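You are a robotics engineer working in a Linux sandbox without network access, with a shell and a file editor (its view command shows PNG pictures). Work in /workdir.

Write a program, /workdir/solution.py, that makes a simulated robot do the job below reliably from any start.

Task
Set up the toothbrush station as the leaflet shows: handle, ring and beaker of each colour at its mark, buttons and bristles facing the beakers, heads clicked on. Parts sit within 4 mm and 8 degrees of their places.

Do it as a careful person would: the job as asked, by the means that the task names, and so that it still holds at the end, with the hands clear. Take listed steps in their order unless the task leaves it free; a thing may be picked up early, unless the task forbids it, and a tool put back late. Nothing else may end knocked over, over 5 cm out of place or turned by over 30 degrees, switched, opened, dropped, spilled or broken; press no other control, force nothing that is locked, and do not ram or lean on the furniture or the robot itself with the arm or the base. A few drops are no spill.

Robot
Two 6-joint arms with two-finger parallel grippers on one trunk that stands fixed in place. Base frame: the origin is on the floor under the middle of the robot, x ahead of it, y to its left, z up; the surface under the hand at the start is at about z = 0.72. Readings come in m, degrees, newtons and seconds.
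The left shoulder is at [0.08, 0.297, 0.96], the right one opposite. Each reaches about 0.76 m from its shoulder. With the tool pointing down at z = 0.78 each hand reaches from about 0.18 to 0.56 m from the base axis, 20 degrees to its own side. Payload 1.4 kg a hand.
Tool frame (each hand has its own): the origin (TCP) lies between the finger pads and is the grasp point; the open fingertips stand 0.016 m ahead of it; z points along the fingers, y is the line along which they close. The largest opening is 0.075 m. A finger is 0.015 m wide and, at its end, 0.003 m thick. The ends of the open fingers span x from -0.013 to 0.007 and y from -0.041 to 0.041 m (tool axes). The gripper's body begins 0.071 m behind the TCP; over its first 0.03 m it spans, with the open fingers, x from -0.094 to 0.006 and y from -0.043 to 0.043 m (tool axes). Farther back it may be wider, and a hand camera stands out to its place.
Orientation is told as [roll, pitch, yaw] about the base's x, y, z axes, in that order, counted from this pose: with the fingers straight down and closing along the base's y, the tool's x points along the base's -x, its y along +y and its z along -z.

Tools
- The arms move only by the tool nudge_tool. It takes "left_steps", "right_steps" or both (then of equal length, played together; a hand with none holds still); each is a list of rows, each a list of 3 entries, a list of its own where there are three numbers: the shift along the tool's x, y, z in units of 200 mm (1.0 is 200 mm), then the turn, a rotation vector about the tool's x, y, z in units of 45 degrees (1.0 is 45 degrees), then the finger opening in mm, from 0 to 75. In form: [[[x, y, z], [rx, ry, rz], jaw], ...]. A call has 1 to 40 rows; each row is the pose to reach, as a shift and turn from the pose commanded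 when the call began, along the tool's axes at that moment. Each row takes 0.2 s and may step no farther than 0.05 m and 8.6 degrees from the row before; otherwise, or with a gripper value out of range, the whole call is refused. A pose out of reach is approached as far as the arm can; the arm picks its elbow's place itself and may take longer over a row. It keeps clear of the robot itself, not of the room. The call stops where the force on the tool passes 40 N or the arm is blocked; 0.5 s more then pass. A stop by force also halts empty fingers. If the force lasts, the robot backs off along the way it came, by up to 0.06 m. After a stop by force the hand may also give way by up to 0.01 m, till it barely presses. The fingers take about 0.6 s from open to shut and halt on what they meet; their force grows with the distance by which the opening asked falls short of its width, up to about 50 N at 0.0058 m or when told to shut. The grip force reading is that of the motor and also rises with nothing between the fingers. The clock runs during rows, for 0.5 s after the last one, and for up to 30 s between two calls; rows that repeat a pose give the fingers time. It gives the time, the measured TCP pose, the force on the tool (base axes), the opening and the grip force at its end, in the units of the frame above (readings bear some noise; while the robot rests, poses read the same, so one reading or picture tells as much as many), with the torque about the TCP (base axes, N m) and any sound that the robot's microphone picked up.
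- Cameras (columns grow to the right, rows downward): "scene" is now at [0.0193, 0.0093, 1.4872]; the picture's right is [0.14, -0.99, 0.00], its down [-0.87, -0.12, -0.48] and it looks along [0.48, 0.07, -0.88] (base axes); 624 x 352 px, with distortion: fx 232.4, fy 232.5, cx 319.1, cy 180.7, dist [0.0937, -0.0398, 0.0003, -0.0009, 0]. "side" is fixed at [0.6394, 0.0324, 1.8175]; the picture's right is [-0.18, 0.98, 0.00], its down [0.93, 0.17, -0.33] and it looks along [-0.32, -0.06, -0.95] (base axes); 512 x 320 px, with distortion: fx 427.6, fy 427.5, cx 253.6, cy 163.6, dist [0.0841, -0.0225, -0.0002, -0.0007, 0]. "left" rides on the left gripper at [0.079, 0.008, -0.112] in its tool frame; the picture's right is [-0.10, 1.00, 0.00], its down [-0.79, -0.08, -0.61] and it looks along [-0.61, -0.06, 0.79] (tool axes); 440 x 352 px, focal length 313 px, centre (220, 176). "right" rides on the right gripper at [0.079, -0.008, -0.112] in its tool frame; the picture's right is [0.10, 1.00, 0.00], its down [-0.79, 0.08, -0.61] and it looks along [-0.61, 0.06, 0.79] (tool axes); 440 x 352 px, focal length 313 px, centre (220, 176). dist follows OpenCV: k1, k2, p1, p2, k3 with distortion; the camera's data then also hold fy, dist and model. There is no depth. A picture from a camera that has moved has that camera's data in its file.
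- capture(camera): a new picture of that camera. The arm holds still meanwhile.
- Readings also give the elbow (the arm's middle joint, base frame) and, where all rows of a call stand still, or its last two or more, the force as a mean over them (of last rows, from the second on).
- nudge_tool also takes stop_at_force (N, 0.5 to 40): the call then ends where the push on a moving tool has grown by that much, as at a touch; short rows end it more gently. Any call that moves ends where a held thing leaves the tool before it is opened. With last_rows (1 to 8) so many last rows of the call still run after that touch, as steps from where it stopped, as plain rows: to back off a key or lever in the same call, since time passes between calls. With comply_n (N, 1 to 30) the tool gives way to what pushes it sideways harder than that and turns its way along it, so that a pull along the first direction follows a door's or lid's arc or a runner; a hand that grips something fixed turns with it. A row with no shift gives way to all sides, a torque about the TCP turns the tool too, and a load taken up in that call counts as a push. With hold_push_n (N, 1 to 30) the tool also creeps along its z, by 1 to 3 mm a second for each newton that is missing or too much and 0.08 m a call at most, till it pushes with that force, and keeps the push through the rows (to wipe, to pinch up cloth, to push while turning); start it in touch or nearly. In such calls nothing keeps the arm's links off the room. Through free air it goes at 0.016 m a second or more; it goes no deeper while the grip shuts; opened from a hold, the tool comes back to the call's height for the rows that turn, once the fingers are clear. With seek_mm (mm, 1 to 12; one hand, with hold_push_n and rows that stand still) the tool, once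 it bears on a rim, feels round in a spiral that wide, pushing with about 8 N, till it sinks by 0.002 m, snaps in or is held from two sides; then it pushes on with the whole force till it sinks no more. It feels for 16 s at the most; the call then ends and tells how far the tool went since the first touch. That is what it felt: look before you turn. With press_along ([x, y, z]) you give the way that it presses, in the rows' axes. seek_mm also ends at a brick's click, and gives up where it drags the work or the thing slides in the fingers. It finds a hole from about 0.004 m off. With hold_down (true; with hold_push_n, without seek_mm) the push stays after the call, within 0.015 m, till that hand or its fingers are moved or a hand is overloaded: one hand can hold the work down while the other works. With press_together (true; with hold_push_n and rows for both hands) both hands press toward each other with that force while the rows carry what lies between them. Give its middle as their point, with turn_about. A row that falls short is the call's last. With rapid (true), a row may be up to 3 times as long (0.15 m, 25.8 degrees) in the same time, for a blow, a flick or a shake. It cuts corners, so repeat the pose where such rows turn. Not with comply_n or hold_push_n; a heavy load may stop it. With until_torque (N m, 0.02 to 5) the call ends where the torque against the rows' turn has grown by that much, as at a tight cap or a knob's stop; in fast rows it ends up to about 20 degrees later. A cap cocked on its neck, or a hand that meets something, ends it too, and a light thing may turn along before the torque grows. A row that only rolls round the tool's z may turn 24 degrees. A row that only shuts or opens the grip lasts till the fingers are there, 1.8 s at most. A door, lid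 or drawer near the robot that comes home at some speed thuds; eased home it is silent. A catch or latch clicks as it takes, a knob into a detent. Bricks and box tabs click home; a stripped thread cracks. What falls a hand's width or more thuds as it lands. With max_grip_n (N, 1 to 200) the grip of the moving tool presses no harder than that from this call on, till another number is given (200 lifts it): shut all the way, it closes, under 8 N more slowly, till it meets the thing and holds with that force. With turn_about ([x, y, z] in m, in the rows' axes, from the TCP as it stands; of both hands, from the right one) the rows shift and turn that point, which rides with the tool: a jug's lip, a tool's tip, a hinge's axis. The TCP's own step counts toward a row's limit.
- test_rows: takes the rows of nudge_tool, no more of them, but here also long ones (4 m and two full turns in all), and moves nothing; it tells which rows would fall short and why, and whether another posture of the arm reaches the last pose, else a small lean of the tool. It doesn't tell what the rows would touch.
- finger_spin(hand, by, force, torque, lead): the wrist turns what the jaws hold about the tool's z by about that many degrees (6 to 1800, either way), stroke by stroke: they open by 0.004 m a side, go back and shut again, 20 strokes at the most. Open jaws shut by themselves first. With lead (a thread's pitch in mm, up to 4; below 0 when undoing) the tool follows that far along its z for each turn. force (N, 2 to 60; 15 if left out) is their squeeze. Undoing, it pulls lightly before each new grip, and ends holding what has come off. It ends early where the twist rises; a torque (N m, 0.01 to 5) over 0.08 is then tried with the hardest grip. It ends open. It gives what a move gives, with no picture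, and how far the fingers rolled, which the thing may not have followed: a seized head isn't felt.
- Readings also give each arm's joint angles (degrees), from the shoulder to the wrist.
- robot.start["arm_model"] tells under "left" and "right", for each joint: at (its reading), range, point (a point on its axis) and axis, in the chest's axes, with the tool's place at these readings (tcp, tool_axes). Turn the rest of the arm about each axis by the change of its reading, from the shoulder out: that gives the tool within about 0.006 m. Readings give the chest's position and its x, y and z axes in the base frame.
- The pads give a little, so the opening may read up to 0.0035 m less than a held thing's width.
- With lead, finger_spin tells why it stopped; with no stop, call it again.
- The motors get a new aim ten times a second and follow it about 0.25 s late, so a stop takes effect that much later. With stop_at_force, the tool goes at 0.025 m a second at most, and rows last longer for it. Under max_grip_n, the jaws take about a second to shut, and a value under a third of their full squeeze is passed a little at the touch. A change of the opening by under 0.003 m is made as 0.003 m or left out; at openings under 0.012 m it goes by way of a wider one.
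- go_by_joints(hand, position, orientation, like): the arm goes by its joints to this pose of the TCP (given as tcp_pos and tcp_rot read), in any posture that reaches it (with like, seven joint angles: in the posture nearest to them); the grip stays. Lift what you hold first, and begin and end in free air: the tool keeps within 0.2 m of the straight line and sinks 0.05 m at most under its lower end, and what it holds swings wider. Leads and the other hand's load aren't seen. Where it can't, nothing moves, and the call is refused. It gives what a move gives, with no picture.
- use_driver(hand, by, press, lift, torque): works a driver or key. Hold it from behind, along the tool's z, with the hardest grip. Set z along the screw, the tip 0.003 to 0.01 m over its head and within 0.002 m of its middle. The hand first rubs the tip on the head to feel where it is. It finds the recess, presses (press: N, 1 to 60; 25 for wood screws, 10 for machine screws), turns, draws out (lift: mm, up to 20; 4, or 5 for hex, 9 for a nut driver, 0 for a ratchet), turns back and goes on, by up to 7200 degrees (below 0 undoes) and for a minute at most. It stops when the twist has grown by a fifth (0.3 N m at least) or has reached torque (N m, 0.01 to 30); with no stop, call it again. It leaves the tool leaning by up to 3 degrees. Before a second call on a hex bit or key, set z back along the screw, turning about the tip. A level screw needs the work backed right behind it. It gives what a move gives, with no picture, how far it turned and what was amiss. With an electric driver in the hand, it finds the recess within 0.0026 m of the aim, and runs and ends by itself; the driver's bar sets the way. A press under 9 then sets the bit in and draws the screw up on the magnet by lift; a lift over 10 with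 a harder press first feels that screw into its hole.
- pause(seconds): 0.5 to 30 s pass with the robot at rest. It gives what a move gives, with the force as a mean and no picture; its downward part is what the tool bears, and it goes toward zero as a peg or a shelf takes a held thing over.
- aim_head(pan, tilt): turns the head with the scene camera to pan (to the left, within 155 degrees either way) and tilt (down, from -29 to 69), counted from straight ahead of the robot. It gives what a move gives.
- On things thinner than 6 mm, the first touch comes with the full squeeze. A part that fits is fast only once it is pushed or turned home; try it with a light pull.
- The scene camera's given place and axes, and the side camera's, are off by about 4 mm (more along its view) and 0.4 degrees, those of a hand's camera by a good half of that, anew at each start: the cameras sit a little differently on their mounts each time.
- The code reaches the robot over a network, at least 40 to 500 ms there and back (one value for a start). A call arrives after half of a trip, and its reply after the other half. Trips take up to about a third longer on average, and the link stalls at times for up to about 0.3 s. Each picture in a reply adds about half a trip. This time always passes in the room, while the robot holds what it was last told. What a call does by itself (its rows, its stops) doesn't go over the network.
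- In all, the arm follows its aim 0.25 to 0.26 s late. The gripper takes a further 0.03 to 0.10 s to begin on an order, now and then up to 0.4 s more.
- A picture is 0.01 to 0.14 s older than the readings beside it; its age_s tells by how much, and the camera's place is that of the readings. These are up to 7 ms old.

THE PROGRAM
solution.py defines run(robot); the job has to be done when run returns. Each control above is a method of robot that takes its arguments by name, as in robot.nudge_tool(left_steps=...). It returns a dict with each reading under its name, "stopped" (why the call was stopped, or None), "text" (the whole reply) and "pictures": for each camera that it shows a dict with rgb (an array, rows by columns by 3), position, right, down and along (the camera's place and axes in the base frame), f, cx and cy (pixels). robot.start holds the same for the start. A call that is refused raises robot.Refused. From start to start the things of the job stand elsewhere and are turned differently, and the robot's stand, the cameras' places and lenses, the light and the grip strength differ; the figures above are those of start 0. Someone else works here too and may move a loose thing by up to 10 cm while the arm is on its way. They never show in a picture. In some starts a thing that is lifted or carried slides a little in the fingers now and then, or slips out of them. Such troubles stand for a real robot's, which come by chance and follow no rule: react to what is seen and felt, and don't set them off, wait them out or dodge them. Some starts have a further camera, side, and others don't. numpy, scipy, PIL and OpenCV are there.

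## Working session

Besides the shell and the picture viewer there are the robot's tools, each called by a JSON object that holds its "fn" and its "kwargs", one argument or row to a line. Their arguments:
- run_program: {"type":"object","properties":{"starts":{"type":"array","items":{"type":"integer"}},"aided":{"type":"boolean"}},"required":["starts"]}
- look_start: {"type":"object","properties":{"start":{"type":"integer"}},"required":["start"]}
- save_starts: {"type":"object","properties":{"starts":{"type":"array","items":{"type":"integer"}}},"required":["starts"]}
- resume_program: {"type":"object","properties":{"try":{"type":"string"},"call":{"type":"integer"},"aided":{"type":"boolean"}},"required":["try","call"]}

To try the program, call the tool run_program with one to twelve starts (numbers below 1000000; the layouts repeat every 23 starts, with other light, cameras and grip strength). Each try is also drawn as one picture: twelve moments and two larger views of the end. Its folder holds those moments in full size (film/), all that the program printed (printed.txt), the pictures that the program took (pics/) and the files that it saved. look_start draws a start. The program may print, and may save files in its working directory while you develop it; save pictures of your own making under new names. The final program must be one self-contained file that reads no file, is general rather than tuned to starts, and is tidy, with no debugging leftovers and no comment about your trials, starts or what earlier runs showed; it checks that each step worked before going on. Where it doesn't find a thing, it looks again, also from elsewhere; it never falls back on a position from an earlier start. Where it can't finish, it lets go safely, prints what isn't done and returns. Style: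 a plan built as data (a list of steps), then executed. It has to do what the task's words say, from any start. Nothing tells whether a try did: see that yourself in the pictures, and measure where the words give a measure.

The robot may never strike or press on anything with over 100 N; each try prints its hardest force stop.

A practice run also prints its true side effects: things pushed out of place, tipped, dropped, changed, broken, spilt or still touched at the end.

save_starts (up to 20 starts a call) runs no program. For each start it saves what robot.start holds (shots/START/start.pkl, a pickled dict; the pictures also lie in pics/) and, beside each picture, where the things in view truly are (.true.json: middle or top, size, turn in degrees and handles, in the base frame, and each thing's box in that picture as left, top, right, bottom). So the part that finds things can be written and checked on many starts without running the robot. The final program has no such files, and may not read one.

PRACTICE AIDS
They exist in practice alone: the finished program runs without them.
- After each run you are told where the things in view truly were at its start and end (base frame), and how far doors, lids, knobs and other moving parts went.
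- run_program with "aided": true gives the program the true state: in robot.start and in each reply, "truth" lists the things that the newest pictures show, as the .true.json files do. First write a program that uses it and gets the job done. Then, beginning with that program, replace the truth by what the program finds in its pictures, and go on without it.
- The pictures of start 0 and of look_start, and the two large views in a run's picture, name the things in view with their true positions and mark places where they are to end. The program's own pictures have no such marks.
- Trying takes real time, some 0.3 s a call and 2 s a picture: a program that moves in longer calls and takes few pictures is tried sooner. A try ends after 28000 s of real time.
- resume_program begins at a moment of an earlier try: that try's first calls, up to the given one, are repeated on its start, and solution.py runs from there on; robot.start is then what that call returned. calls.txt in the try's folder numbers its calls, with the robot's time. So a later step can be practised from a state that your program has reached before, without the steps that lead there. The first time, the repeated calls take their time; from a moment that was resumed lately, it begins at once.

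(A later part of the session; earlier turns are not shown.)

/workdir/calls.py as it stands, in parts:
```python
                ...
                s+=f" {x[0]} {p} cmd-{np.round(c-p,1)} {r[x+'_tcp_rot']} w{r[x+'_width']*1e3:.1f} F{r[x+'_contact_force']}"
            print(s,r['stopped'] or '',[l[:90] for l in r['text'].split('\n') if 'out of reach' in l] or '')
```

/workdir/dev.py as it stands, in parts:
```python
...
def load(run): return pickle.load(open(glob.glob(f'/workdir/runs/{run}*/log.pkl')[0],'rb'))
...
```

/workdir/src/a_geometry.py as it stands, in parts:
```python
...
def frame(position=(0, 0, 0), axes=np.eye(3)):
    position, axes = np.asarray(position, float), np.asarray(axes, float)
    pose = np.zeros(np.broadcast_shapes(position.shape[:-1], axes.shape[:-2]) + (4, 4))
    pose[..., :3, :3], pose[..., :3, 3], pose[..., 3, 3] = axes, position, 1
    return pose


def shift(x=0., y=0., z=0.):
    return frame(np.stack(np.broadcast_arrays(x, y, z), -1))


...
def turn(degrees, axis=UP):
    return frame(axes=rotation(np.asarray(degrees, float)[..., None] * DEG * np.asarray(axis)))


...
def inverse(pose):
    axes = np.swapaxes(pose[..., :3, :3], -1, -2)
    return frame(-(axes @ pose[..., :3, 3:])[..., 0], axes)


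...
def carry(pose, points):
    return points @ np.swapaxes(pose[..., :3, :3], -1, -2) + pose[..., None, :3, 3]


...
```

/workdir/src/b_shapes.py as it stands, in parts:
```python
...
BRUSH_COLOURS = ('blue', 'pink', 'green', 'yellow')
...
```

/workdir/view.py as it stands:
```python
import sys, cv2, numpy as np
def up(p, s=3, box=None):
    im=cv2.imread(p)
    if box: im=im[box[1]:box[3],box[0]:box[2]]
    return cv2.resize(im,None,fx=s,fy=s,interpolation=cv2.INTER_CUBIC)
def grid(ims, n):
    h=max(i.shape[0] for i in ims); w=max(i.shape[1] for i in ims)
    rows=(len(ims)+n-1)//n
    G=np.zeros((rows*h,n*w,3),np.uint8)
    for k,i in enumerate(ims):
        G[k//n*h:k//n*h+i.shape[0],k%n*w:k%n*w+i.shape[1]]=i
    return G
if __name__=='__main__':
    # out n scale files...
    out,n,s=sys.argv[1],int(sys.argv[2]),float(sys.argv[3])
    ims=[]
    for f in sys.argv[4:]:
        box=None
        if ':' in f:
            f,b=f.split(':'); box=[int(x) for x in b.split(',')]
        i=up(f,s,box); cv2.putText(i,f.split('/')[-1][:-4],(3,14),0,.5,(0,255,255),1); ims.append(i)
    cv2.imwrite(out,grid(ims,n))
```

```bash
cd /workdir && cat src/g_work.py; cat s.sh; cat fails.py; cat sim.py
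```

```text
# ---------------------------------------------------------------------------- picking

APPROACH = 45.


def holder_of(cell, part):
    """The body that takes a part, and the part's place on it."""
    if part.kind in ('ring', 'head'):
        return cell.part('handle', part.colour), shift(z=SHOULDER_Z if part.kind == 'ring' else COLLAR_TOP)
    return cell.base, shift(MARK_X[part.colour], RECESS_Y if part.kind == 'beaker' else POCKET_Y, SEAT_Z)


def seat_of(cell, part):
    holder, local = holder_of(cell, part)
    return holder.pose @ local


def backed_off(poses, distance):
    """Tool poses drawn back along the fingers."""
    return poses @ shift(z=-distance)


class Grasp:
    """A hand's pose on a part, and the turn about its axis with which the part is set in."""

    def __init__(self, part, height, tilt, yaw):
        grip = KINDS[part.kind].grip
        self.local = hand_pose((0, 0, height), yaw, tilt) @ shift(-grip.pad[0], 0, -grip.pad[1])
        self.height, self.tilt, self.yaw, self.twist = height, tilt, yaw, 0.
        self.width, self.opening, self.origin = grip.width, min(grip.width + grip.opening, OPEN), None


def best_of(arm, paths, jaws, ignore, bonus):
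    """Of paths (rows of tool poses), the index and the merit of the roomiest one within reach."""
    slack = arm.slack(paths).min(1)
    hope = np.minimum(slack / 2, 12) + bonus
    best = None, -np.inf
    for k in np.argsort(-hope):
        if slack[k] > 3 and hope[k] > best[1]:
            gap = arm.clearance(paths[k], jaws, ignore, floor_height=-np.inf).min()
            merit = hope[k] - 3 * max(0, 6 - gap) - .5 * max(0, 14 - gap)
            if gap > 1 and merit > best[1]:
                best = k, merit
    return best


def plan_grasp(cell, arm, part):
    """The grasp that leaves the most room both where the part stands and at its seat, or None."""
    kind, seat, start = KINDS[part.kind], seat_of(cell, part), upright(part.pose)
    holder = holder_of(cell, part)[0]
    yaws = {'handle': np.array([90.]), 'head': np.arange(50., 131, 10)}.get(
        part.kind, np.arange(0., 360, 10) - heading(start))
    whims, best = 3 * cell.whim(len(yaws)), (None, -np.inf)
    for rank, (height, tilt) in enumerate(itertools.product(kind.grip.heights, kind.grip.tilts)):
        if 12 - rank * .7 < best[1]:
            break
        grasps = [Grasp(part, height, tilt, yaw) for yaw in yaws]
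        tools, width, opening = np.array([grasp.local for grasp in grasps]), kind.grip.width, grasps[0].opening
        taking = start @ np.stack([backed_off(tools, APPROACH), backed_off(tools, 8), tools, tools, tools,
                                   shift(z=30) @ tools], 1)
        jaws = np.array([opening, opening, opening, (opening + width) / 2, width, width])
        setting = seat @ np.stack([tools, backed_off(tools, 25), shift(z=kind.clear + 8) @ tools], 1)
        in_hand = carry(inverse(tools[0]), part.shape.cloud)
        if min(solid.distance(in_hand).min() for solid in arm.palm.shape.solids) < 4:
            continue
        ignore = (part, holder, cell.part('ring', part.colour)) if holder is not cell.base else (part,)
        groups = [[k] for k in range(len(yaws))] if part.has_front else [list(range(len(yaws)))]
        for group in groups:
            take, first = best_of(arm, taking[group], jaws, (part,), whims[group])
            put, second = best_of(arm, setting[group], width + 6, ignore, -abs(wrap(yaws[group] - 90)) / 40)
            if take is not None and put is not None and min(first, second) - rank * .7 > best[1]:
                grasp = grasps[group[take]]
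                grasp.twist = yaws[group[put]] - grasp.yaw
                best = grasp, min(first, second) - rank * .7
    return best[0]


def come_close(cell, arm, part, local, jaw):
    """Brings the hand to a pose on a standing part, looking on the way; gives what it misses by."""
    stance, tray = upright(part.pose), cell.trays[:part.kind == 'ring']

    def goal():
        pose = part.pose if part.kind != 'ring' else upright(part.pose)
        return (pose if part.has_front else pose @ turn(heading(stance) - heading(pose))) @ local

    arm.travel(backed_off(goal(), APPROACH), jaw)
    if not cell.look(arm, *tray, part)[part] or np.linalg.norm(part.pose[:3, 3] - stance[:3, 3]) > 12:
        part.known = False
        raise Trouble(f'the {part.name} is no longer where it was')
    with arm.other.imagined(arm.other.rest):
        if arm.clearance(goal()[None], jaw, (part,), floor_height=-np.inf)[0] < -.5:
            raise Trouble(f'there is too little room at the {part.name}')
    arm.move(backed_off(goal(), 22), pace=8)
    arm.settle(goal())
    cell.look(arm, part)
    if arm.off(goal()) > 1.2:
        arm.settle(goal())
    return between(goal(), arm.pose)


def draw_out(cell, arm, ring):
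    """Draws a ring that is hemmed in to a free spot, with a corner of the shut fingers in its hole."""
    place, cloud = ring.pose[:3, 3], cell.cloud((ring,))
    cloud = np.r_[cloud[abs(cloud[:, 2] - place[2] - RING_HEIGHT) < RING_HEIGHT - 2, :2], cell.brink]
    ways = turn(np.arange(0, 360, 15))[:, :3, 0] * 14
    way = ways[np.argmax(sum(cdist((place + ways * share)[:, :2], cloud).min(1) for share in (.5, 1)))]
    yaws, tilts = grid(np.arange(0, 360, 10), (32, 22, 14)).T
    tools = hand_pose((0, 0, RING_HEIGHT - 1), yaws, tilts) @ frame(-FINGERTIP)
    paths = upright(ring.pose) @ np.stack([backed_off(tools, APPROACH), tools], 1)
    paths = np.concatenate([paths, frame(way) @ paths], 1)
    best = best_of(arm, paths, 0., (ring,), tilts / 5 + 3 * cell.whim(len(paths)))[0]
    if best is None:
        raise Trouble(f'there is no clear way to the {ring.name}')
    say('   draw out', yaws[best] + heading(ring.pose), tilts[best], way)
    come_close(cell, arm, ring, tools[best], 0.)
    start = shift(z=-3) @ arm.pose
    arm.creep(arm.pressing(start, -1.5 * UP, FINGERTIP),
              arm.pressing(frame(way) @ start, unit(way) - 1.5 * UP, FINGERTIP),
              arm.command_for(frame(way) @ start))
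    ring.restart(None, frame(way) @ upright(ring.pose), STANDING)
    arm.move(shift(z=12) @ arm.pose, backed_off(shift(z=12) @ arm.pose, APPROACH), pace=6)
    arm.set_jaw(OPEN)
    ring.known = bool(cell.look(arm, ring)[ring])
    if not ring.known:
        raise Trouble(f'the {ring.name} did not come along')


def pick(cell, arm, part):
    """Takes a part from where it stands."""
    if np.linalg.norm(arm.other.pose[:2, 3] - part.pose[:2, 3]) < 220:
        arm.other.park()
    with arm.other.imagined(arm.other.rest):
        kind, grasp = KINDS[part.kind], plan_grasp(cell, arm, part)
    if part.kind == 'ring' and (grasp is None or cell.attempt == 3):
        draw_out(cell, arm, part)
        grasp = plan_grasp(cell, arm, part)
    if grasp is None:
        raise Trouble(f'there is no clear grasp of the {part.name}')
    say('   grasp', grasp.height, grasp.tilt, grasp.yaw, grasp.twist)
    miss = come_close(cell, arm, part, grasp.local, grasp.opening)
    arm.set_jaw(0, max_grip_n=kind.grip.squeeze)
    say('   miss', miss[3:], 'width', round(arm.width, 1), grasp.width)
    if abs(arm.width - grasp.width) > 4:
        arm.set_jaw(grasp.opening)
        arm.move(backed_off(arm.pose, APPROACH))
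        part.known = False
        raise Trouble(f'the fingers missed the {part.name}')
    in_hand = inverse(grasp.local @ motion(miss * [0, 1, 0, 1, 0, 1]))
    part.restart(arm.tool, in_hand, spread(np.array([.5 * DEG, 1.5 * DEG, .5 * DEG, .8, .2, .8]),
                                           inverse(in_hand)) + spread(sigmas(0, 1.5, 0, 0)))
    arm.held, arm.grasp, grasp.origin, part.placed = part, grasp, arm.pose, False
    arm.move(shift(z=36 if kind.racked else 30) @ arm.pose, pace=6)
    cell.look(arm, part)


# ---------------------------------------------------------------------------- placing

FEELING_OFFSETS = np.array([(0, 0), (0, -1.3), (0, 1.3), (1.3, 0), (-1.3, 0), (0, -2.6), (1.3, -1.5),
                            (-1.3, -1.5), (1.3, 1.5), (-1.3, 1.5), (0, 2.6)])
SNAP_FORCES = (16, 21, 26)
SNAP_COURSE = np.r_[np.linspace(.2, 1, 16), np.ones(6), np.linspace(.9, .05, 10)]
PLACE_TOLERANCE, TURN_TOLERANCE = 4., 8.


def is_seated(cell, part):
    """If the part is estimated to sit at its place."""
    offset = inverse(seat_of(cell, part)) @ part.pose
    return (np.linalg.norm(offset[:3, 3]) < PLACE_TOLERANCE and lean(offset) < TURN_TOLERANCE
            and not (part.has_front and abs(heading(offset)) > TURN_TOLERANCE))


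def watch(cell, carrier, goal, point, subjects):
    """Sets the other hand's camera where it sees a point from the side, with the carrier at goal.

    Gives the arm that is to watch: the carrier itself if the other finds no place.
    """
    observer = carrier.other
    facing = heading(goal @ FINGERS_DOWN)
    points = point + grid((-8, 8), (-8, 8), (2, 14))
    with carrier.imagined(goal):
        pose = observer.vantage(points, (190, 220, 260, 300, 350, 400), (12, 20, 28, 36, 45),
                                lambda bearing, far, elevation: abs(abs(wrap(bearing - facing)) - 70) / 25
                                + far / 60 + abs(elevation - 28) / 25, subjects)
    if pose is None:
        observer.park()
        return carrier
    observer.travel(pose, OPEN)
    return observer


class Placing:
    """Sets the held part into its seat, watched by the other hand."""

    def __init__(self, cell, arm):
        self.cell, self.arm, self.part, self.observer = cell, arm, arm.held, arm
        self.kind, self.holder = KINDS[self.part.kind], holder_of(cell, self.part)[0]
        self.handles = [part for part in cell.parts if part.kind == 'handle' and part.placed]
        self.facing = heading(seat_of(cell, self.part) @ turn(arm.grasp.twist) @ arm.grasp.local
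                              @ FINGERS_DOWN)
        self.low_side = unit(np.array(self.kind.lean, float))

    @property
    def rise(self):
        """Where the part's foot is, seen from its seat."""
        return (inverse(seat_of(self.cell, self.part)) @ self.part.pose)[:3, 3]

    def goal(self, height, offset=(0, 0), leaning=0.):
        """The hand's pose with the part so high over its seat."""
        pose, hand = seat_of(self.cell, self.part) @ shift(*offset, height), inverse(self.part.local)
        spin = 0 if self.part.has_front else self.facing - heading(pose @ hand @ FINGERS_DOWN)
        return pose @ turn(leaning, np.cross(UP, (*self.kind.lean, 0))) @ turn(spin) @ hand

    def command(self, height, offset=(0, 0), leaning=0., down=0., aside=0.):
        """The command for that pose, with the foot pressing down and toward its low side."""
        force = seat_of(self.cell, self.part)[:3, :3] @ np.r_[aside * self.low_side, -down]
        return self.arm.pressing(self.goal(height, offset, leaning), force, self.part.local[:3, 3])

    def look(self, arm):
        return self.cell.look(arm, *self.handles, self.holder, self.part)

    def approach(self):
        """Brings the part over its seat, and has both cameras measure it there."""
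        cell, arm, clear = self.cell, self.arm, self.kind.clear
        self.observer = watch(cell, arm, self.goal(clear + 8),
                              carry(seat_of(cell, self.part), clear * UP[None])[0], (self.part, self.holder))
        looks = [self.look(self.observer)]
        station = [looks[0][body] for body in (cell.base, *self.handles)]
        if False in station and not any(station):
            cell.base.known = False
            raise Trouble('the base is no longer where it was')
        arm.travel(frame(-50 * turn(self.facing)[:3, 0] + 6 * UP) @ self.goal(clear + 8))
        looks.append(self.look(arm))
        arm.move(self.goal(clear + 11), pace=8)
        arm.settle(self.goal(clear + 6))
        looks.append(self.look(arm))
        if not any(seen[self.holder] for seen in looks):
            raise Trouble(f'the {self.holder.name} is not to be seen')

    def enter(self):
        """Feels for the opening, with the lower edge of the foot first where the fit is tight."""
        arm, rim, low_side = self.arm, self.kind.rim, self.low_side
        if rim < self.kind.clear - 5:
            self.look(self.observer)
            arm.settle(self.goal(self.kind.clear + 3))
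            arm.creep(self.command(rim + 4), pace=2.5)
        for count, offset in enumerate(FEELING_OFFSETS):
            above = rim + 3 + 1.5 * low_side.any(), offset - 2.2 * low_side, 1
            arm.settle(self.goal(*above))
            if count % 4 == 0:
                self.look(self.observer)
            if np.linalg.norm(self.rise[:2] - above[1]) > .5:
                arm.settle(self.goal(*above))
            say('   above', self.rise, 'rot', between(seat_of(self.cell, self.part), self.part.pose)[:3] / DEG)
            if low_side.any():
                arm.creep(self.command(rim - 1, above[1], 1), self.command(rim - 1.5, above[1], 1, down=.7),
                          self.command(rim - 2, offset + low_side, 1, down=1, aside=1.8),
                          self.command(rim - 4, offset + low_side, .2, down=1.3, aside=.8), pace=2)
            else:
                arm.creep(self.command(rim - 8, offset))
            say('   peck', offset, '->', self.rise, arm.force)
            if self.rise[2] < rim - 2.8:
                return
        raise Trouble(f'the {self.part.name} does not go in')

    def lower(self):
        """Lowers the part till it bears on its seat."""
        self.arm.creep(self.command(-2), pace=2)
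        for force in (2, 4, 7):
            self.arm.creep(self.command(-1, down=force), pace=4)
            say('   push', force, self.rise, between(seat_of(self.cell, self.part), self.part.pose)[:3] / DEG, self.arm.force)
            if self.rise[2] < 2:
                break
        home = abs(self.rise[2] + 1) < 3.5
        self.arm.creep(self.command(max(self.rise[2], 0) - 1), pace=5)
        if not home:
            raise Trouble(f'the {self.part.name} does not go home')

    def snap_on(self):
        """Presses a head onto its shaft; tells if it snapped. Once on, it is not pulled back."""
        self.arm.creep(self.command(2))
        say('   down', self.rise, self.arm.force)
        if self.rise[2] < 6.5:
            raise Trouble(f'the {self.part.name} went past the shaft')
        snaps = self.cell.snaps
        for force in SNAP_FORCES:
            self.arm.dither([self.command(0, down=share * force) for share in SNAP_COURSE])
            say('   press', force, self.rise, self.arm.force)
            if self.cell.snaps > snaps:
                return True
        return False

    def release(self):
        """Lets go, and tells if a picture then shows the part out of its place."""
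        arm, part = self.arm, self.part
        arm.held, part.placed = None, True
        arm.set_jaw(arm.width + 7)
        part.attach(self.holder)
        part.loosen(spread(sigmas(1, 1, .6, 1.5)))
        arm.move(backed_off(arm.pose, APPROACH), pace=6)
        seen = self.look(self.observer)[part] or self.look(arm)[part]
        say('   left', self.rise, 'rot', between(seat_of(self.cell, part), part.pose)[:3] / DEG)
        astray = seen and not is_seated(self.cell, part)
        if part.kind == 'handle' and not astray:
            part.assume(self.holder, seat_of(self.cell, part), sigmas(1, 1, .4, .5))
        return astray


def place(cell, arm, part):
    placing = Placing(cell, arm)
    placing.approach()
    try:
        placing.enter()
        snapped = placing.snap_on() if part.kind == 'head' else placing.lower()
    except Trouble:
        if arm.held:
            arm.move(placing.goal(placing.kind.clear + 15), pace=4)
        raise
    astray = placing.release()
    if part.kind == 'head' and not snapped:
        print(f'Not done: the {part.name} did not snap on')
    elif astray and placing.holder is cell.base:
        part.attach(None)
        part.placed = False
        raise Trouble(f'the {part.name} does not sit in its place')
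sed 's/  */ /g' /workdir/runs/$1*/say.txt | grep -v "^ File\|~~" | cut -c1-${2:-200}
import sys,glob,re,itertools
for f in sorted(glob.glob(f'/workdir/runs/{sys.argv[1]}*/say.txt')):
    out=[]
    for l in open(f):
        if l.startswith('!'):
            l=l.strip()[2:].replace('set in the ','').replace('turn the base to the front','base -'); w=l.split(); 
            out.append((w[0][0]+w[1][:4],' '.join(x for x in w[2:-1] if x not in('the',w[0],w[1],'is'))[:26],w[-1]))
        elif 'STOPPED' in l or 'thud' in l or 'Traceback' in l: out.append(('*',l.strip()[:60],''))
    print(f.split('/')[-2][9:],'::',' | '.join(f'{k[0]} {k[1]} {g[0][2]}'+(f' x{len(g)}' if len(g)>1 else '') for k,g in((k,list(g)) for k,g in itertools.groupby(out,lambda o:o[:2]))))
# offline kinematic run of the planners on the saved layouts
from dev import *
import dev, traceback
LAY=pickle.load(open('layouts.pkl','rb'))
VERB=[False]; CUR=[0]
def say(*a):
    if VERB[0]: print(*a)
    if 'vantage' in a[0] and 'sim' in sys.argv[0]: CUR[0].trace[-1]+=' [%d %d %d %d]'%a[1:]
dev.say=say
class Fake:
    def __init__(s,k):
        s.start=pickle.load(open(f'shots/{k}/start.pkl','rb')); s.rep={x:v for x,v in s.start.items() if x!='pictures'}; s.t=0; s.pics=0; s.grip={}; s.trace=[]
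    def nudge_tool(s,**a):
        for n in('left','right'):
            if n+'_steps' not in a: continue
            arm=[x for x in s.cell.arms if x.name==n][0]; P0=arm.reading_in(s.rep); last=P0
            for r in a[n+'_steps']:
                P=P0@motion(np.r_[np.array(r[1])*45*DEG,np.array(r[0])*200]); w=between(last,P); last=P
                assert np.linalg.norm(w[3:])<50 and np.linalg.norm(w[:3])<8.6*DEG,('row too long',w)
            s.t+=.2*len(a[n+'_steps'])+.8
            s.rep[n+'_tcp_pos']=P[:3,3]/1000; s.rep[n+'_tcp_rot']=Rotation.from_matrix((P@FINGERS_DOWN)[:3,:3]).as_euler('xyz',degrees=True)
            s.rep[n+'_width']=(r[2] if r[2]>0 else s.grip.get(n,0))/1000
        return dict(s.rep,stopped=None,text='snap',time_s=s.t)
def make(k,base=None):
    R=Fake(k); c=Cell(R); R.cell=c; CUR[0]=R; T=LAY[k]
    for p in [c.base]+c.parts:
        t=[t for n,t in T.items() if p.kind in n and p.colour in n]
        if p.kind=='head':
            h=c.part('handle',p.colour); p.local=frame((hx-92,y0+222+62*BRUSH_COLOURS.index(p.colour),725))@turn(-90)
        else: t=t[0]; p.local=frame([t['centre'][0]*1e3,t['centre'][1]*1e3,t['foot_top_z'][0]*1e3])@turn(t['yaw'])
        p.known=True
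        if p.name=='yellow handle':
            hs=[c.part('handle',x).pose[:3,3] for x in BRUSH_COLOURS]; hx=np.median([h[0] for h in hs]); y0=round((np.mean([h[1] for h in hs])-315)/50)*50
    for h,t in enumerate(c.trays): t.local=frame((hx-90,y0+315*(1-2*h),720))@turn(-90); t.known=True
    if base is not None: c.base.local=frame((*base[:2],720))@turn(base[2])
    X,Y=np.meshgrid(*c.map_axes,indexing='ij'); c.hx,c.y0=hx,y0
    bare=np.uint8((X>hx-265)&~((abs(Y-y0)>178)&(abs(Y-y0)<456)&(X>hx-237)&(X<hx+62))&~((abs(Y-y0+50)<215)&(X>hx+85+(160+y0-Y)*.16))&(X<hx+330))
    loc=carry(inverse(c.base.pose),np.c_[X.ravel(),Y.ravel(),X.ravel()*0+720]); bare|=(abs(loc[:,:2])<BASE_HALF+8).all(1).reshape(X.shape)
    bare|=X<hx-260
    c.room=MAP_CELL*(cv2.distanceTransform(bare,cv2.DIST_L2,5)-cv2.distanceTransform(1-bare,cv2.DIST_L2,5))
    far=(bare*X).max(0); c.wall=np.array([(x+10,y,z) for x,y in zip(far[::2],c.map_axes[1][::2]) for z in TABLE+np.arange(0,300,15) if x>500])
    c.brink=np.c_[c.map_axes[1]*0+hx-275,c.map_axes[1]]
    def look(arm,*parts): R.pics+=1; return {p:True for p in (c.base,*parts)}
    c.look=look; c.observe=lambda *a:True; c.view=None
    return c,R
_pg=dev.plan_grasp
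def pg(cell,arm,part):
    g=_pg(cell,arm,part)
    if g is None: cell.robot.trace.append('NOGRASP'); return g
    cell.robot.grip[arm.name]=g.width; cell.robot.trace.append(f'{part.colour[:1]}{part.kind[:4]} t{g.tilt} y{g.yaw:.0f}>{g.yaw+g.twist:.0f}'); return g
dev.plan_grasp=pg
if __name__=='__main__':
  for k in map(int,sys.argv[1:]):
    c,R=make(k); t0=time.process_time()
    for a in c.arms: a.park()
    for part in c.parts:
        arm=c.arms[KINDS[part.kind].hand]
        try: pick(c,arm,part); place(c,arm,part)
        except Trouble as e:
            print('  !',k,part.name,e); arm.held=None; arm.jaw=75
        part.restart(holder_of(c,part)[0],holder_of(c,part)[1],spread(sigmas(1,1,1,1))); part.placed=True
    print(k,f'{R.t:.0f}s {R.pics} pics cpu {time.process_time()-t0:.0f}',' | '.join(R.trace))
```

```bash
cd /workdir && cat > t33.py <<'EOF'
from dev import *
import glob,re,collections
seen=collections.Counter()
for f in sorted(glob.glob('runs/023*/log.pkl')):
    L=pickle.load(open(f,'rb')); C=L['calls']; shown=0
    for i,(n,k,a,rep,cmd) in enumerate(C):
        t=rep['text']
        if 'out of reach' in t or 'would meet' in t:
            l=[x for x in t.split('\n') if 'out of reach' in x or 'would meet' in x][0]
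            key=re.sub(r'[-\d.]+','#',l)
            if seen[key]==0: print(f[5:30],n,l[:400])
            seen[key]+=1
            if shown<2 and i+3<len(C):
                shown+=1; out=[]
                for j in range(i-1,min(i+5,len(C)-1)):
                    r=C[j][3]; c=C[j+1][4]
                    out.append('%s%.0f/%.0f'%('*' if 'out of reach' in r['text'] else '',*[np.linalg.norm(np.array(r[s+'_tcp_pos'])*1e3-c[h][:3,3]) for h,s in enumerate(('left','right'))]))
                print('    ',f[14:24],n,out)
print(seen.values())
EOF
python3 t33.py | cut -c1-460 | head -50; cat pecks.py | head -30
```

```text
023_start24/log.pkl 161 left hand out of reach, approached as far as the arm can: row 11 (row 11: the arm would meet the robot's body; short by 0.006 m and 1.0 degrees)
     24/log.pkl 161 ['2/1', '*1/1', '4/1', '4/1', '5/1', '8/1']
     24/log.pkl 303 ['3/1', '*19/1', '1/1', '2/1', '2/1', '2/1']
023_start24/log.pkl 475 left hand out of reach, approached as far as the arm can: row 1 (row 1: the arm would meet the other arm; short by 0.019 m and 3.0 degrees)
023_start24/log.pkl 550 right hand out of reach, approached as far as the arm can: row 37 (row 37: the arm would meet the robot's body; short by 0.006 m and 0.0 degrees)
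     25/log.pkl 462 ['1/1', '*10/1', '7/1', '6/1', '*15/1', '12/1']
     25/log.pkl 465 ['6/1', '*15/1', '12/1', '*18/1', '14/1', '15/1']
023_start29/log.pkl 412 right hand out of reach, approached as far as the arm can: row 1 (row 1: the arm would meet the other arm; short by 0.007 m and 0.0 degrees)
     29/log.pkl 412 ['5/2', '*5/7', '*4/17', '*4/17', '*4/28', '4/21']
     29/log.pkl 414 ['*5/7', '*4/17', '*4/17', '*4/28', '4/21', '4/23']
     37/log.pkl 295 ['2/2', '*25/2', '*26/2', '*28/2', '27/2', '*33/2']
     37/log.pkl 296 ['*25/2', '*26/2', '*28/2', '27/2', '*33/2', '32/2']
     38/log.pkl 543 ['1/6', '*1/0', '1/2', '1/1', '1/2', '1/1']
     38/log.pkl 590 ['1/2', '*1/7', '1/6', '1/5', '1/7', '1/5']
     42/log.pkl 217 ['2/2', '*7/2', '5/2', '6/2', '8/2', '8/2']
     42/log.pkl 267 ['5/1', '*5/1', '7/1', '5/1', '9/1', '8/1']
     45/log.pkl 413 ['2/3', '*1/7', '*1/9', '*1/13', '*1/4', '*1/13']
     45/log.pkl 414 ['*1/7', '*1/9', '*1/13', '*1/4', '*1/13', '*1/13']
023_start45/log.pkl 479 right hand out of reach, approached as far as the arm can: row 5 (row 5: joint 4 at its end (1 is at the shoulder); short by 0.007 m and 0.0 degrees)
023_start45/log.pkl 484 right hand out of reach, approached as far as the arm can: row 2 (row 2: joint 4, 6 at its end (1 is at the shoulder); short by 0.003 m and 0.0 degrees)
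dict_values([13, 22, 40, 54, 1, 2])
import sys,glob,re
for f in sorted(glob.glob(f'/workdir/runs/{sys.argv[1]}*/say.txt')):
    out=[]; cur=None
    for l in open(f):
        if l.startswith('== set in'): w=l.split(); cur=w[4][0]+w[5][:4]+('' if w[6]=='0' else w[6]); out.append([cur])
        if 'peck' in l:
            n=[float(x) for x in re.findall(r'-?\d+\.?\d*',l)]; out[-1].append(f'{n[0]:g},{n[1]:g}>{n[4]:.0f}')
    print(f.split('/')[-2],' | '.join(' '.join(o) for o in out if len(o)>1 and (len(sys.argv)<3 or any(k in o[0] for k in sys.argv[2:]))))
```

```bash
cd /workdir && cat > t34.py <<'EOF'
from dev import *
LAY=pickle.load(open('layouts.pkl','rb'))
for k in range(23):
    T=LAY[k]
    g=lambda s:[t for n,t in T.items() if all(w in n for w in s.split())][0]
    m,o,t=g('mint dispenser'),g('orange dispenser'),g('timer')
    P=lambda t:np.r_[np.array(t['centre'][:2])*1e3,t['foot_top_z'][0]*1e3]
    mid=(P(m)+P(o))/2; d=P(o)-P(m); a=np.degrees(np.arctan2(d[1],d[0]))
    if a>0:a-=180
    F=frame(mid)@turn(a)
    hs=np.array([P(g(c+' handle')) for c in BRUSH_COLOURS]); u=np.linalg.svd(hs[:,:2]-hs[:,:2].mean(0))[2][0]; u*=-np.sign(u[1])
    G=frame(hs.mean(0))@turn(np.degrees(np.arctan2(u[1],u[0])))@shift(0,-90)
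    print(k,'timer',carry(inverse(F),P(t)[None])[0].round(0),'span %.0f'%np.linalg.norm(d),'rings',' '.join('%s(%.0f,%.0f,%.0f)'%(c[0],*carry(inverse(G),P(g(c+' ring'))[None])[0]) for c in BRUSH_COLOURS))
EOF
python3 t34.py; ls runs/023_start38 runs/023_start38/pics | head -20; grep -n "timer" runs/023_start38/say.txt | head -20 | cut -c1-220
```

```text
0 timer [-114.  -49.    0.] span 150 rings b(3,-44,0) p(93,-90,0) g(-156,-71,-5) y(47,-55,0)
1 timer [-0.  0.  0.] span 149 rings b(-41,-128,0) p(72,-101,0) g(-68,-67,0) y(40,-50,0)
2 timer [0. 0. 0.] span 150 rings b(-65,-44,0) p(68,-103,0) g(-112,-69,0) y(-3,-40,0)
3 timer [0. 0. 0.] span 149 rings b(-55,-130,0) p(103,-47,0) g(-85,-39,0) y(37,-119,0)
4 timer [0. 0. 0.] span 150 rings b(-30,-118,0) p(90,-110,0) g(-94,-114,0) y(57,-72,0)
5 timer [0. 0. 0.] span 150 rings b(-7,-42,0) p(102,-64,0) g(-101,-113,0) y(50,-116,0)
6 timer [-0. -0.  0.] span 150 rings b(-51,-111,0) p(79,-108,0) g(-118,-129,0) y(22,-57,0)
7 timer [0. 0. 0.] span 150 rings b(-17,-45,0) p(73,-120,0) g(-81,-125,0) y(10,-133,0)
8 timer [-0. -0.  0.] span 150 rings b(-52,-44,0) p(93,-90,0) g(-88,-46,0) y(53,-106,0)
9 timer [0. 0. 0.] span 150 rings b(-31,-90,0) p(66,-128,0) g(-70,-47,0) y(14,-62,0)
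10 timer [0. 0. 0.] span 150 rings b(-39,-102,0) p(58,-133,0) g(-106,-117,0) y(-16,-48,0)
11 timer [ 0. -0.  0.] span 150 rings b(-37,-125,0) p(58,-95,0) g(-106,-132,0) y(10,-48,0)
12 timer [0. 0. 0.] span 150 rings b(-8,-113,0) p(75,-98,0) g(-62,-83,0) y(13,-69,0)
13 timer [0. 0. 0.] span 150 rings b(-57,-49,0) p(93,-90,0) g(-106,-52,0) y(74,-43,0)
runs/023_start38:
calls.txt
film
film.png
log.pkl
pics
printed.txt
say.txt
solution.py

runs/023_start38/pics:
000_left.json
000_left.png
000_right.json
000_right.png
000_scene.json
000_scene.png
000_side.json
000_side.png
005_scene.json
46:    found sand timer [ 607.6 -348.9  724.5] -90 err [ 2.6  7.1 -1.5]
48: #29 v11 R: base n166 0.93 x1 d0.8; right tray n196 0.92 x1 d2.0; mint dispenser n33 0.87 x0 d0.4; orange dispenser n39 0.95 x0 d0.1; sand timer n20 1.00 x0 d0.2; blue beaker n57 0.86 x0 d0.3; pink beaker n77 0.92 x0 
345:== set in the sand timer 0 1299s
347: #481 v144 R: sand timer n61 0.82 x3 d2.3
348: #484 v145 R: sand timer n77 0.79 x2 d1.1
350: #488 v146 R: sand timer n99 0.76 x5 d3.2
354:! set in the sand timer the right hand fell short of its goal #492
355:== set in the sand timer 1 1342s
358:! set in the sand timer the right hand fell short of its goal #495
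359:== set in the sand timer 2 1352s
361: #497 v149 L: base MISS n358 0.29 x1/n389 0.32 x0 d2.5; blue handle MISS n37 0.21 x2/n44 0.29 x2 d0.7; pink handle n41 0.98 x0 d0.4; sand timer MISS n51 0.08 x1/n54 0.56 x8 d8.6
362:! set in the sand timer the right hand fell short of its goal #498
363:== set in the sand timer 3 1358s
365: #500 v150 L: base MISS n323 0.49 x1/n327 0.48 x0 d0.6; blue handle n115 0.05 x0/n125 0.85 x7 d0.2; pink handle n60 0.90 x3 d1.0; green handle n30 0.90 x0 d0.1; yellow handle n17 0.76 x2 d0.6; sand timer MISS n74 0.1
366:! set in the sand timer the right hand fell short of its goal #501
367:== set in the sand timer 4 1366s
369: #503 v151 L: base MISS n330 0.43 x1/n330 0.44 x0 d0.5; blue handle n118 0.92 x0 d0.3; pink handle n61 0.93 x0 d0.2; green handle n27 0.96 x0 d0.0; yellow handle n17 0.88 x1 d0.4; sand timer MISS n68 0.26 x2/n61 0.49
370:! set in the sand timer the right hand fell short of its goal #504
371:== set in the sand timer 5 1371s
373: #506 v152 L: base MISS n398 0.31 x0/n405 0.15 x13 d27.9; blue handle n113 0.97 x1 d0.9; pink handle n87 0.94 x0 d0.2; green handle n30 0.90 x0 d0.2; yellow handle MISS n13 0.15 x0/n12 0.42 x5 d0.5; sand timer MISS nTraceback (most recent call last):
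  File "/workdir/t34.py", line 13, in <module>
    print(k,'timer',carry(inverse(F),P(t)[None])[0].round(0),'span %.0f'%np.linalg.norm(d),'rings',' '.join('%s(%.0f,%.0f,%.0f)'%(c[0],*carry(inverse(G),P(g(c+' ring'))[None])[0]) for c in BRUSH_COLOURS))
                                                                                                   ~~~~~~~~^^^^^^^^^^^^^^^^^^^^^^^^^^^^^^^^^^^^^^^^^^^^^^^^^^^^^^^^^^^^^^^^^^^^^^^^^^^^^^^^^^^^^^^^^^^^^^^^
  File "/workdir/t34.py", line 13, in <genexpr>
    print(k,'timer',carry(inverse(F),P(t)[None])[0].round(0),'span %.0f'%np.linalg.norm(d),'rings',' '.join('%s(%.0f,%.0f,%.0f)'%(c[0],*carry(inverse(G),P(g(c+' ring'))[None])[0]) for c in BRUSH_COLOURS))
                                                                                                                                                           ~^^^^^^^^^^^
  File "/workdir/t34.py", line 5, in <lambda>
    g=lambda s:[t for n,t in T.items() if all(w in n for w in s.split())][0]
               ~~~~~~~~~~~~~~~~~~~~~~~~~~~~~~~~~~~~~~~~~~~~~~~~~~~~~~~~~~^^^
IndexError: list index out of range
```

```bash
cd /workdir && cat > t34.py <<'EOF'
from dev import *
LAY=pickle.load(open('layouts.pkl','rb'))
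for k in range(14,23):
    T=LAY[k]
    g=lambda s:([t for n,t in T.items() if all(w in n for w in s.split())]+[dict(centre=[0,0,0],foot_top_z=[0,0])])[0]
    m,o,t=g('mint dispenser'),g('orange dispenser'),g('timer')
    P=lambda t:np.r_[np.array(t['centre'][:2])*1e3,t['foot_top_z'][0]*1e3]
    mid=(P(m)+P(o))/2; d=P(o)-P(m); a=np.degrees(np.arctan2(d[1],d[0]))
    if a>0:a-=180
    F=frame(mid)@turn(a)
    hs=np.array([P(g(c+' handle')) for c in BRUSH_COLOURS]); u=np.linalg.svd(hs[:,:2]-hs[:,:2].mean(0))[2][0]; u*=-np.sign(u[1])
    G=frame(hs.mean(0))@turn(np.degrees(np.arctan2(u[1],u[0])))@shift(0,-90)
    print(k,'timer',carry(inverse(F),P(t)[None])[0].round(1),'span %.0f'%np.linalg.norm(d),'rings',' '.join('%s(%.0f,%.0f,%.1f)'%(c[0],*carry(inverse(G),P(g(c+' ring'))[None])[0]) for c in BRUSH_COLOURS))
    if k in(15,17): print(t)
    if k==19: print(g('green ring'))
EOF
python3 t34.py; sed -n 345,354p runs/023_start38/say.txt | cut -c1-200; cat two.py
```

```text
14 timer [-113.  -41.    0.] span 150 rings b(365,-380,-725.0) p(365,-380,-725.0) g(-117,-49,0.0) y(365,-380,-725.0)
15 timer [-11.9  32.7   1. ] span 150 rings b(-68,-92,0.0) p(68,-129,0.0) g(-110,-57,0.0) y(4,-56,0.0)
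{'name': 'sand timer', 'centre': [0.605, -0.356, 0.767], 'size': [0.026, 0.026, 0.082], 'yaw': -27.0, 'tilt': 0, 'foot_top_z': [0.726, 0.808], 'box': [245, 228, 264, 272]}
16 timer [0. 0. 0.] span 150 rings b(-39,-132,0.0) p(71,-112,0.0) g(-93,-90,0.0) y(54,-64,0.0)
17 timer [-12.  33.   1.] span 150 rings b(-26,-50,0.0) p(64,-104,0.0) g(-89,-67,0.0) y(20,-99,0.0)
{'name': 'sand timer', 'centre': [0.661, -0.353, 0.767], 'size': [0.026, 0.026, 0.082], 'yaw': 47.0, 'tilt': 1, 'foot_top_z': [0.726, 0.808]}
18 timer [0. 0. 0.] span 150 rings b(-3,-155,-5.0) p(75,-45,0.0) g(-57,-130,0.0) y(34,-118,0.0)
19 timer [0. 0. 0.] span 150 rings b(-36,-131,0.0) p(54,-132,0.0) g(-129,-114,1.0) y(-7,-63,0.0)
{'name': 'green marker ring', 'centre': [0.316, 0.494, 0.73], 'size': [0.019, 0.019, 0.008], 'yaw': 135.0, 'tilt': 0, 'foot_top_z': [0.726, 0.734]}
20 timer [0. 0. 0.] span 150 rings b(-45,-125,0.0) p(76,-91,0.0) g(-60,-70,0.0) y(15,-57,0.0)
21 timer [0. 0. 0.] span 150 rings b(-10,-127,0.0) p(93,-90,0.0) g(-103,-39,0.0) y(30,-52,0.0)
22 timer [0. 0. 0.] span 150 rings b(-3,-52,0.0) p(97,-127,0.0) g(-114,-56,0.0) y(21,-114,0.0)
== set in the sand timer 0 1299s
   grasp 72 62 138.86467817221245 -50.000000000000014
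 #481 v144 R: sand timer n61 0.82 x3 d2.3
 #484 v145 R: sand timer n77 0.79 x2 d1.1
   miss [-1.3 -1.4 -0.9] width 24.8 25.3
 #488 v146 R: sand timer n99 0.76 x5 d3.2
   vantage -64.0 300.0 20.0 18.0
 #490 v147 L: base n383 0.93 x2 d1.3; blue handle n112 0.84 x0 d0.1; pink handle n57 0.91 x0 d0.2; green handle n28 0.96 x1 d0.3; yellow handle n25 0.60 x0/n25 0.64 x0 d0.4
   #491 SOUND ['heard: thud, thud, thud, thud']
! set in the sand timer the right hand fell short of its goal #492
# two.py cols scale run:k[:name:w:h] ...
from dev import *
ims=[]; C={}
for a in sys.argv[3:]:
    run,k,*r=a.split(':'); L=C.setdefault(run,None) or load(run); C[run]=L; v=restore(L['views'][int(k)]); bx=None
    if r: bx=around(v,[b for b in v.bodies if r[0] in b.name][0],*map(int,r[1:]))
    ims.append(overlay(v,s=int(sys.argv[2]),box=bx,label=run[4:]+' v'+k,wire=True))
cv2.imwrite('v/a.png',tiles(ims,int(sys.argv[1])))
```

```bash
cd /workdir && ls runs | wc -l; grep -l "== set in the yellow beaker" runs/*/say.txt | wc -l; grep -H "slipped\|STOPPED\|no longer" runs/02[0-3]*/say.txt runs/01[5-9]*/say.txt | sed 's/  */ /g' | cut -c6-170 | head -50
```

```text
44
16
020_start0/say.txt: #113 STOPPED stopped in row 11 (left hand): the arm was blocked; the commanded pose is now the measured one
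020_start0/say.txt:! the sand timer is no longer where it was
020_start14/say.txt:! the mint dispenser is no longer where it was
020_start14/say.txt:! the sand timer is no longer where it was
020_start20/say.txt: #112 STOPPED stopped in row 12 (left hand): the arm was blocked (hand on something outside); the commanded pose is now the measured one
020_start20/say.txt: #113 STOPPED stopped in row 40 (left hand): the arm was blocked (hand on something outside); the commanded pose is now the measured one
020_start20/say.txt: #114 STOPPED stopped in row 40 (left hand): the arm was blocked (hand on something outside); the commanded pose is now the measured one
020_start20/say.txt: #115 STOPPED stopped in row 40 (left hand): the arm was blocked (hand on something outside); the commanded pose is now the measured one
021_start13/say.txt: #327 STOPPED stopped in row 11 (left hand): the arm was blocked; the commanded pose is now the measured one
021_start13/say.txt: #345 STOPPED stopped in row 11 (left hand): the arm was blocked; the commanded pose is now the measured one
021_start13/say.txt: #362 STOPPED stopped in row 11 (left hand): the arm was blocked; the commanded pose is now the measured one
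021_start13/say.txt: #380 STOPPED stopped in row 11 (left hand): the arm was blocked; the commanded pose is now the measured one
021_start13/say.txt: #397 STOPPED stopped in row 11 (left hand): the arm was blocked; the commanded pose is now the measured one
021_start13/say.txt: #455 STOPPED stopped in row 13 (left hand): the arm was blocked; the commanded pose is now the measured one
021_start13/say.txt: #471 STOPPED stopped in row 12 (left hand): the arm was blocked; the commanded pose is now the measured one
021_start13/say.txt: #487 STOPPED stopped in row 12 (left hand): the arm was blocked; the commanded pose is now the measured one
021_start13/say.txt:! set in the green head the green handle is no longer where it was #531
021_start13/say.txt: #543 STOPPED stopped in row 3 (left hand): the force on the tool passed its limit at 44 N (the readings are from after the stop); the commanded 
021_start13/say.txt: #545 STOPPED stopped in row 2 (left hand): the force on the tool passed its limit at 47 N (the readings are from after the stop); the commanded 
021_start13/say.txt:! set in the sand timer the sand timer is no longer where it was #586
021_start13/say.txt:! set in the sand timer the sand timer is no longer where it was #603
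021_start13/say.txt:! set in the sand timer the sand timer is no longer where it was #620
021_start3/say.txt:! turn the base to the front the base is no longer where it was #28
021_start3/say.txt:! set in the blue ring the blue ring slipped out of the fingers #60
021_start3/say.txt:! set in the mint dispenser the base is no longer where it was #324
021_start3/say.txt: #498 STOPPED stopped in row 5 (right hand): the arm was blocked; the commanded pose is now the measured one
021_start3/say.txt: #504 STOPPED stopped in row 5 (right hand): the arm was blocked; the commanded pose is now the measured one
021_start7/say.txt:! set in the blue head the blue handle is no longer where it was #304
021_start7/say.txt: #370 STOPPED stopped in row 10 (left hand): the arm was blocked (hand on something outside); the commanded pose is now the measured one
021_start7/say.txt:! set in the blue head the blue handle is no longer where it was #374
021_start7/say.txt:! set in the green head the green head is no longer where it was #414
021_start7/say.txt: #440 STOPPED stopped in row 15 (left hand): the arm was blocked; the commanded pose is now the measured one
021_start7/say.txt: #457 STOPPED stopped in row 12 (left hand): the arm was blocked; the commanded pose is now the measured one
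021_start7/say.txt: #482 STOPPED stopped in row 12 (left hand): the arm was blocked; the commanded pose is now the measured one
021_start7/say.txt: #499 STOPPED stopped in row 12 (left hand): the arm was blocked; the commanded pose is now the measured one
021_start7/say.txt: #516 STOPPED stopped in row 12 (left hand): the arm was blocked; the commanded pose is now the measured one
022_start13/say.txt: #8 STOPPED stopped in row 14 (left hand): the arm was blocked (hand on something outside); the commanded pose is now the measured one
022_start13/say.txt: #19 STOPPED stopped in row 9 (left hand): the arm was blocked (hand on something outside); the commanded pose is now the measured one
022_start13/say.txt: #25 STOPPED stopped in row 40 (left hand): the arm was blocked (hand on something outside); the commanded pose is now the measured one
022_start13/say.txt: #32 STOPPED stopped in row 15 (left hand): the arm was blocked (hand on something outside); the commanded pose is now the measured one
023_start24/say.txt: #187 STOPPED stopped in row 5 (left hand): the force on the tool passed its limit at 40 N (the readings are from after the stop); the commanded 
023_start24/say.txt:! set in the sand timer the sand timer is no longer where it was #535
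023_start25/say.txt:! turn the base to the front the base is no longer where it was #34
023_start26/say.txt:! set in the yellow beaker the yellow beaker is no longer where it was #890
023_start26/say.txt:! set in the yellow beaker the base is no longer where it was #911
023_start29/say.txt: #286 STOPPED stopped in row 5 (left hand): the force on the tool passed its limit at 40 N (the readings are from after the stop); the commanded 
023_start30/say.txt:! set in the mint dispenser the mint dispenser is no longer where it was #510
023_start37/say.txt:! set in the green head the green head is no longer where it was #360
023_start37/say.txt:! set in the yellow head the yellow head is no longer where it was #368
023_start37/say.txt: #378 STOPPED stopped in row 4 (left hand): the force on the tool passed its limit at 40 N (the readings are from after the stop); the commanded 
```

```bash
cd /workdir && python3 pecks.py 023 ring head | cut -c1-420
```

```text
023_start24 bring5 0,0>8 0,-1.3>8 0,1.3>8 1.3,0>8 -1.3,0>8 0,-2.6>8 1.3,-1.5>8 -1.3,-1.5>8 1.3,1.5>8 -1.3,1.5>8 0,2.6>8 | gring2 0,0>3 | yring 0,0>0 | ghead 0,0>19 0,-1.3>13 | yhead 0,0>17 0,-1.3>16 0,1.3>12
023_start25 bring 0,0>3 | pring 0,0>1 | gring 0,0>1 | yring 0,0>1 | bhead 0,0>18 0,-1.3>18 0,1.3>13 | phead 0,0>18 0,-1.3>18 0,1.3>17 1.3,0>17 -1.3,0>17 0,-2.6>17 1.3,-1.5>17 -1.3,-1.5>17 1.3,1.5>17 -1.3,1.5>17 0,2.6>17 | phead1 0,0>18 0,-1.3>18 0,1.3>18 1.3,0>17 -1.3,0>17 0,-2.6>17 1.3,-1.5>17 -1.3,-1.5>17 1.3,1.5>17 -1.3,1.5>17 0,2.6>17 | phead2 0,0>18 0,-1.3>18 0,1.3>17 1.3,0>18 -1.3,0>17 0,-2.6>17 1.3,-1.5>17 -1.
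023_start26 pring 0,0>3 | gring 0,0>8 0,-1.3>8 0,1.3>9 1.3,0>9 -1.3,0>8 0,-2.6>8 1.3,-1.5>8 -1.3,-1.5>8 1.3,1.5>8 -1.3,1.5>8 0,2.6>8 | gring1 0,0>8 0,-1.3>8 0,1.3>8 1.3,0>8 -1.3,0>8 0,-2.6>3 | yring 0,0>0 | phead 0,0>15 0,-1.3>15 0,1.3>15 1.3,0>15 -1.3,0>15 0,-2.6>16 1.3,-1.5>15 -1.3,-1.5>15 1.3,1.5>15 -1.3,1.5>15 0,2.6>15 | phead1 0,0>15 0,-1.3>15 0,1.3>15 1.3,0>15 -1.3,0>15 0,-2.6>15 1.3,-1.5>15 -1.3,-1.5>15 1.3,1.
023_start29 bring 0,0>1 | pring 0,0>6 0,-1.3>1 | gring1 0,0>8 0,-1.3>-0 | yring 0,0>4
023_start30 bring 0,0>2 | pring 0,0>2 | gring 0,0>4 | gring1 0,0>5 | gring2 0,0>5 0,-1.3>5 | gring3 0,0>-1 | yring1 0,0>6 0,-1.3>6 0,1.3>6 1.3,0>3 | bhead 0,0>12 | phead 0,0>12 | ghead 0,0>18 0,-1.3>18 0,1.3>18 1.3,0>18 -1.3,0>13 | yhead 0,0>12
023_start33 bring 0,0>1 | pring 0,0>2 | gring 0,0>5 | yring 0,0>3 | bhead 0,0>12 | phead 0,0>16 0,-1.3>16 0,1.3>16 1.3,0>16 -1.3,0>16 0,-2.6>17 1.3,-1.5>16 -1.3,-1.5>16 1.3,1.5>16 -1.3,1.5>16 0,2.6>16 | phead1 0,0>16 0,-1.3>16 0,1.3>16 1.3,0>16 -1.3,0>16 0,-2.6>16 1.3,-1.5>16 -1.3,-1.5>16 1.3,1.5>17 -1.3,1.5>16 0,2.6>17 | phead2 0,0>16 0,-1.3>16 0,1.3>16 1.3,0>16 -1.3,0>16 0,-2.6>16 1.3,-1.5>16 -1.3,-1.5>16 1.3,1.5>1
023_start35 bring 0,0>2 | pring 0,0>2 | gring 0,0>2 | yring 0,0>1 | bhead 0,0>13 | phead 0,0>17 0,-1.3>17 0,1.3>13 | ghead 0,0>17 0,-1.3>16 0,1.3>17 1.3,0>17 -1.3,0>17 0,-2.6>17 1.3,-1.5>17 -1.3,-1.5>17 1.3,1.5>16 -1.3,1.5>12 | yhead 0,0>17 0,-1.3>17 0,1.3>17 1.3,0>16 -1.3,0>17 0,-2.6>16 1.3,-1.5>16 -1.3,-1.5>16 1.3,1.5>13
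023_start37 bring 0,0>1 | pring 0,0>2 | gring 0,0>2 | yring 0,0>3 | bhead 0,0>12 | phead 0,0>30 0,-1.3>30 0,1.3>33 1.3,0>31 -1.3,0>33 0,-2.6>30 1.3,-1.5>33 -1.3,-1.5>31 1.3,1.5>31 -1.3,1.5>31 0,2.6>32 | phead2 0,0>13 | yhead2 0,0>12
023_start38 bring1 0,0>6 0,-1.3>1 | pring 0,0>-0 | gring 0,0>26 0,-1.3>26 0,1.3>27 1.3,0>27 -1.3,0>27 0,-2.6>27 1.3,-1.5>26 -1.3,-1.5>26 1.3,1.5>26 -1.3,1.5>26 0,2.6>8 | gring1 0,0>1 | yring 0,0>0 | bhead 0,0>13 | phead 0,0>12 | ghead 0,0>16 0,-1.3>16 0,1.3>12 | yhead 0,0>13
023_start40 bring3 0,0>2 | pring 0,0>8 0,-1.3>8 0,1.3>1 | gring2 0,0>23 0,-1.3>23 0,1.3>13 1.3,0>-2 | yring 0,0>0 | bhead 0,0>18 0,-1.3>18 0,1.3>18 1.3,0>18 -1.3,0>12 | phead 0,0>13 | ghead 0,0>12 | yhead 0,0>17 0,-1.3>17 0,1.3>11
023_start42 bring 0,0>1 | pring 0,0>1
023_start45 bring 0,0>3 | pring 0,0>1 | gring 0,0>1 | yring 0,0>3 | bhead 0,0>12 | phead 0,0>12 | ghead 0,0>13 | yhead 0,0>11
```

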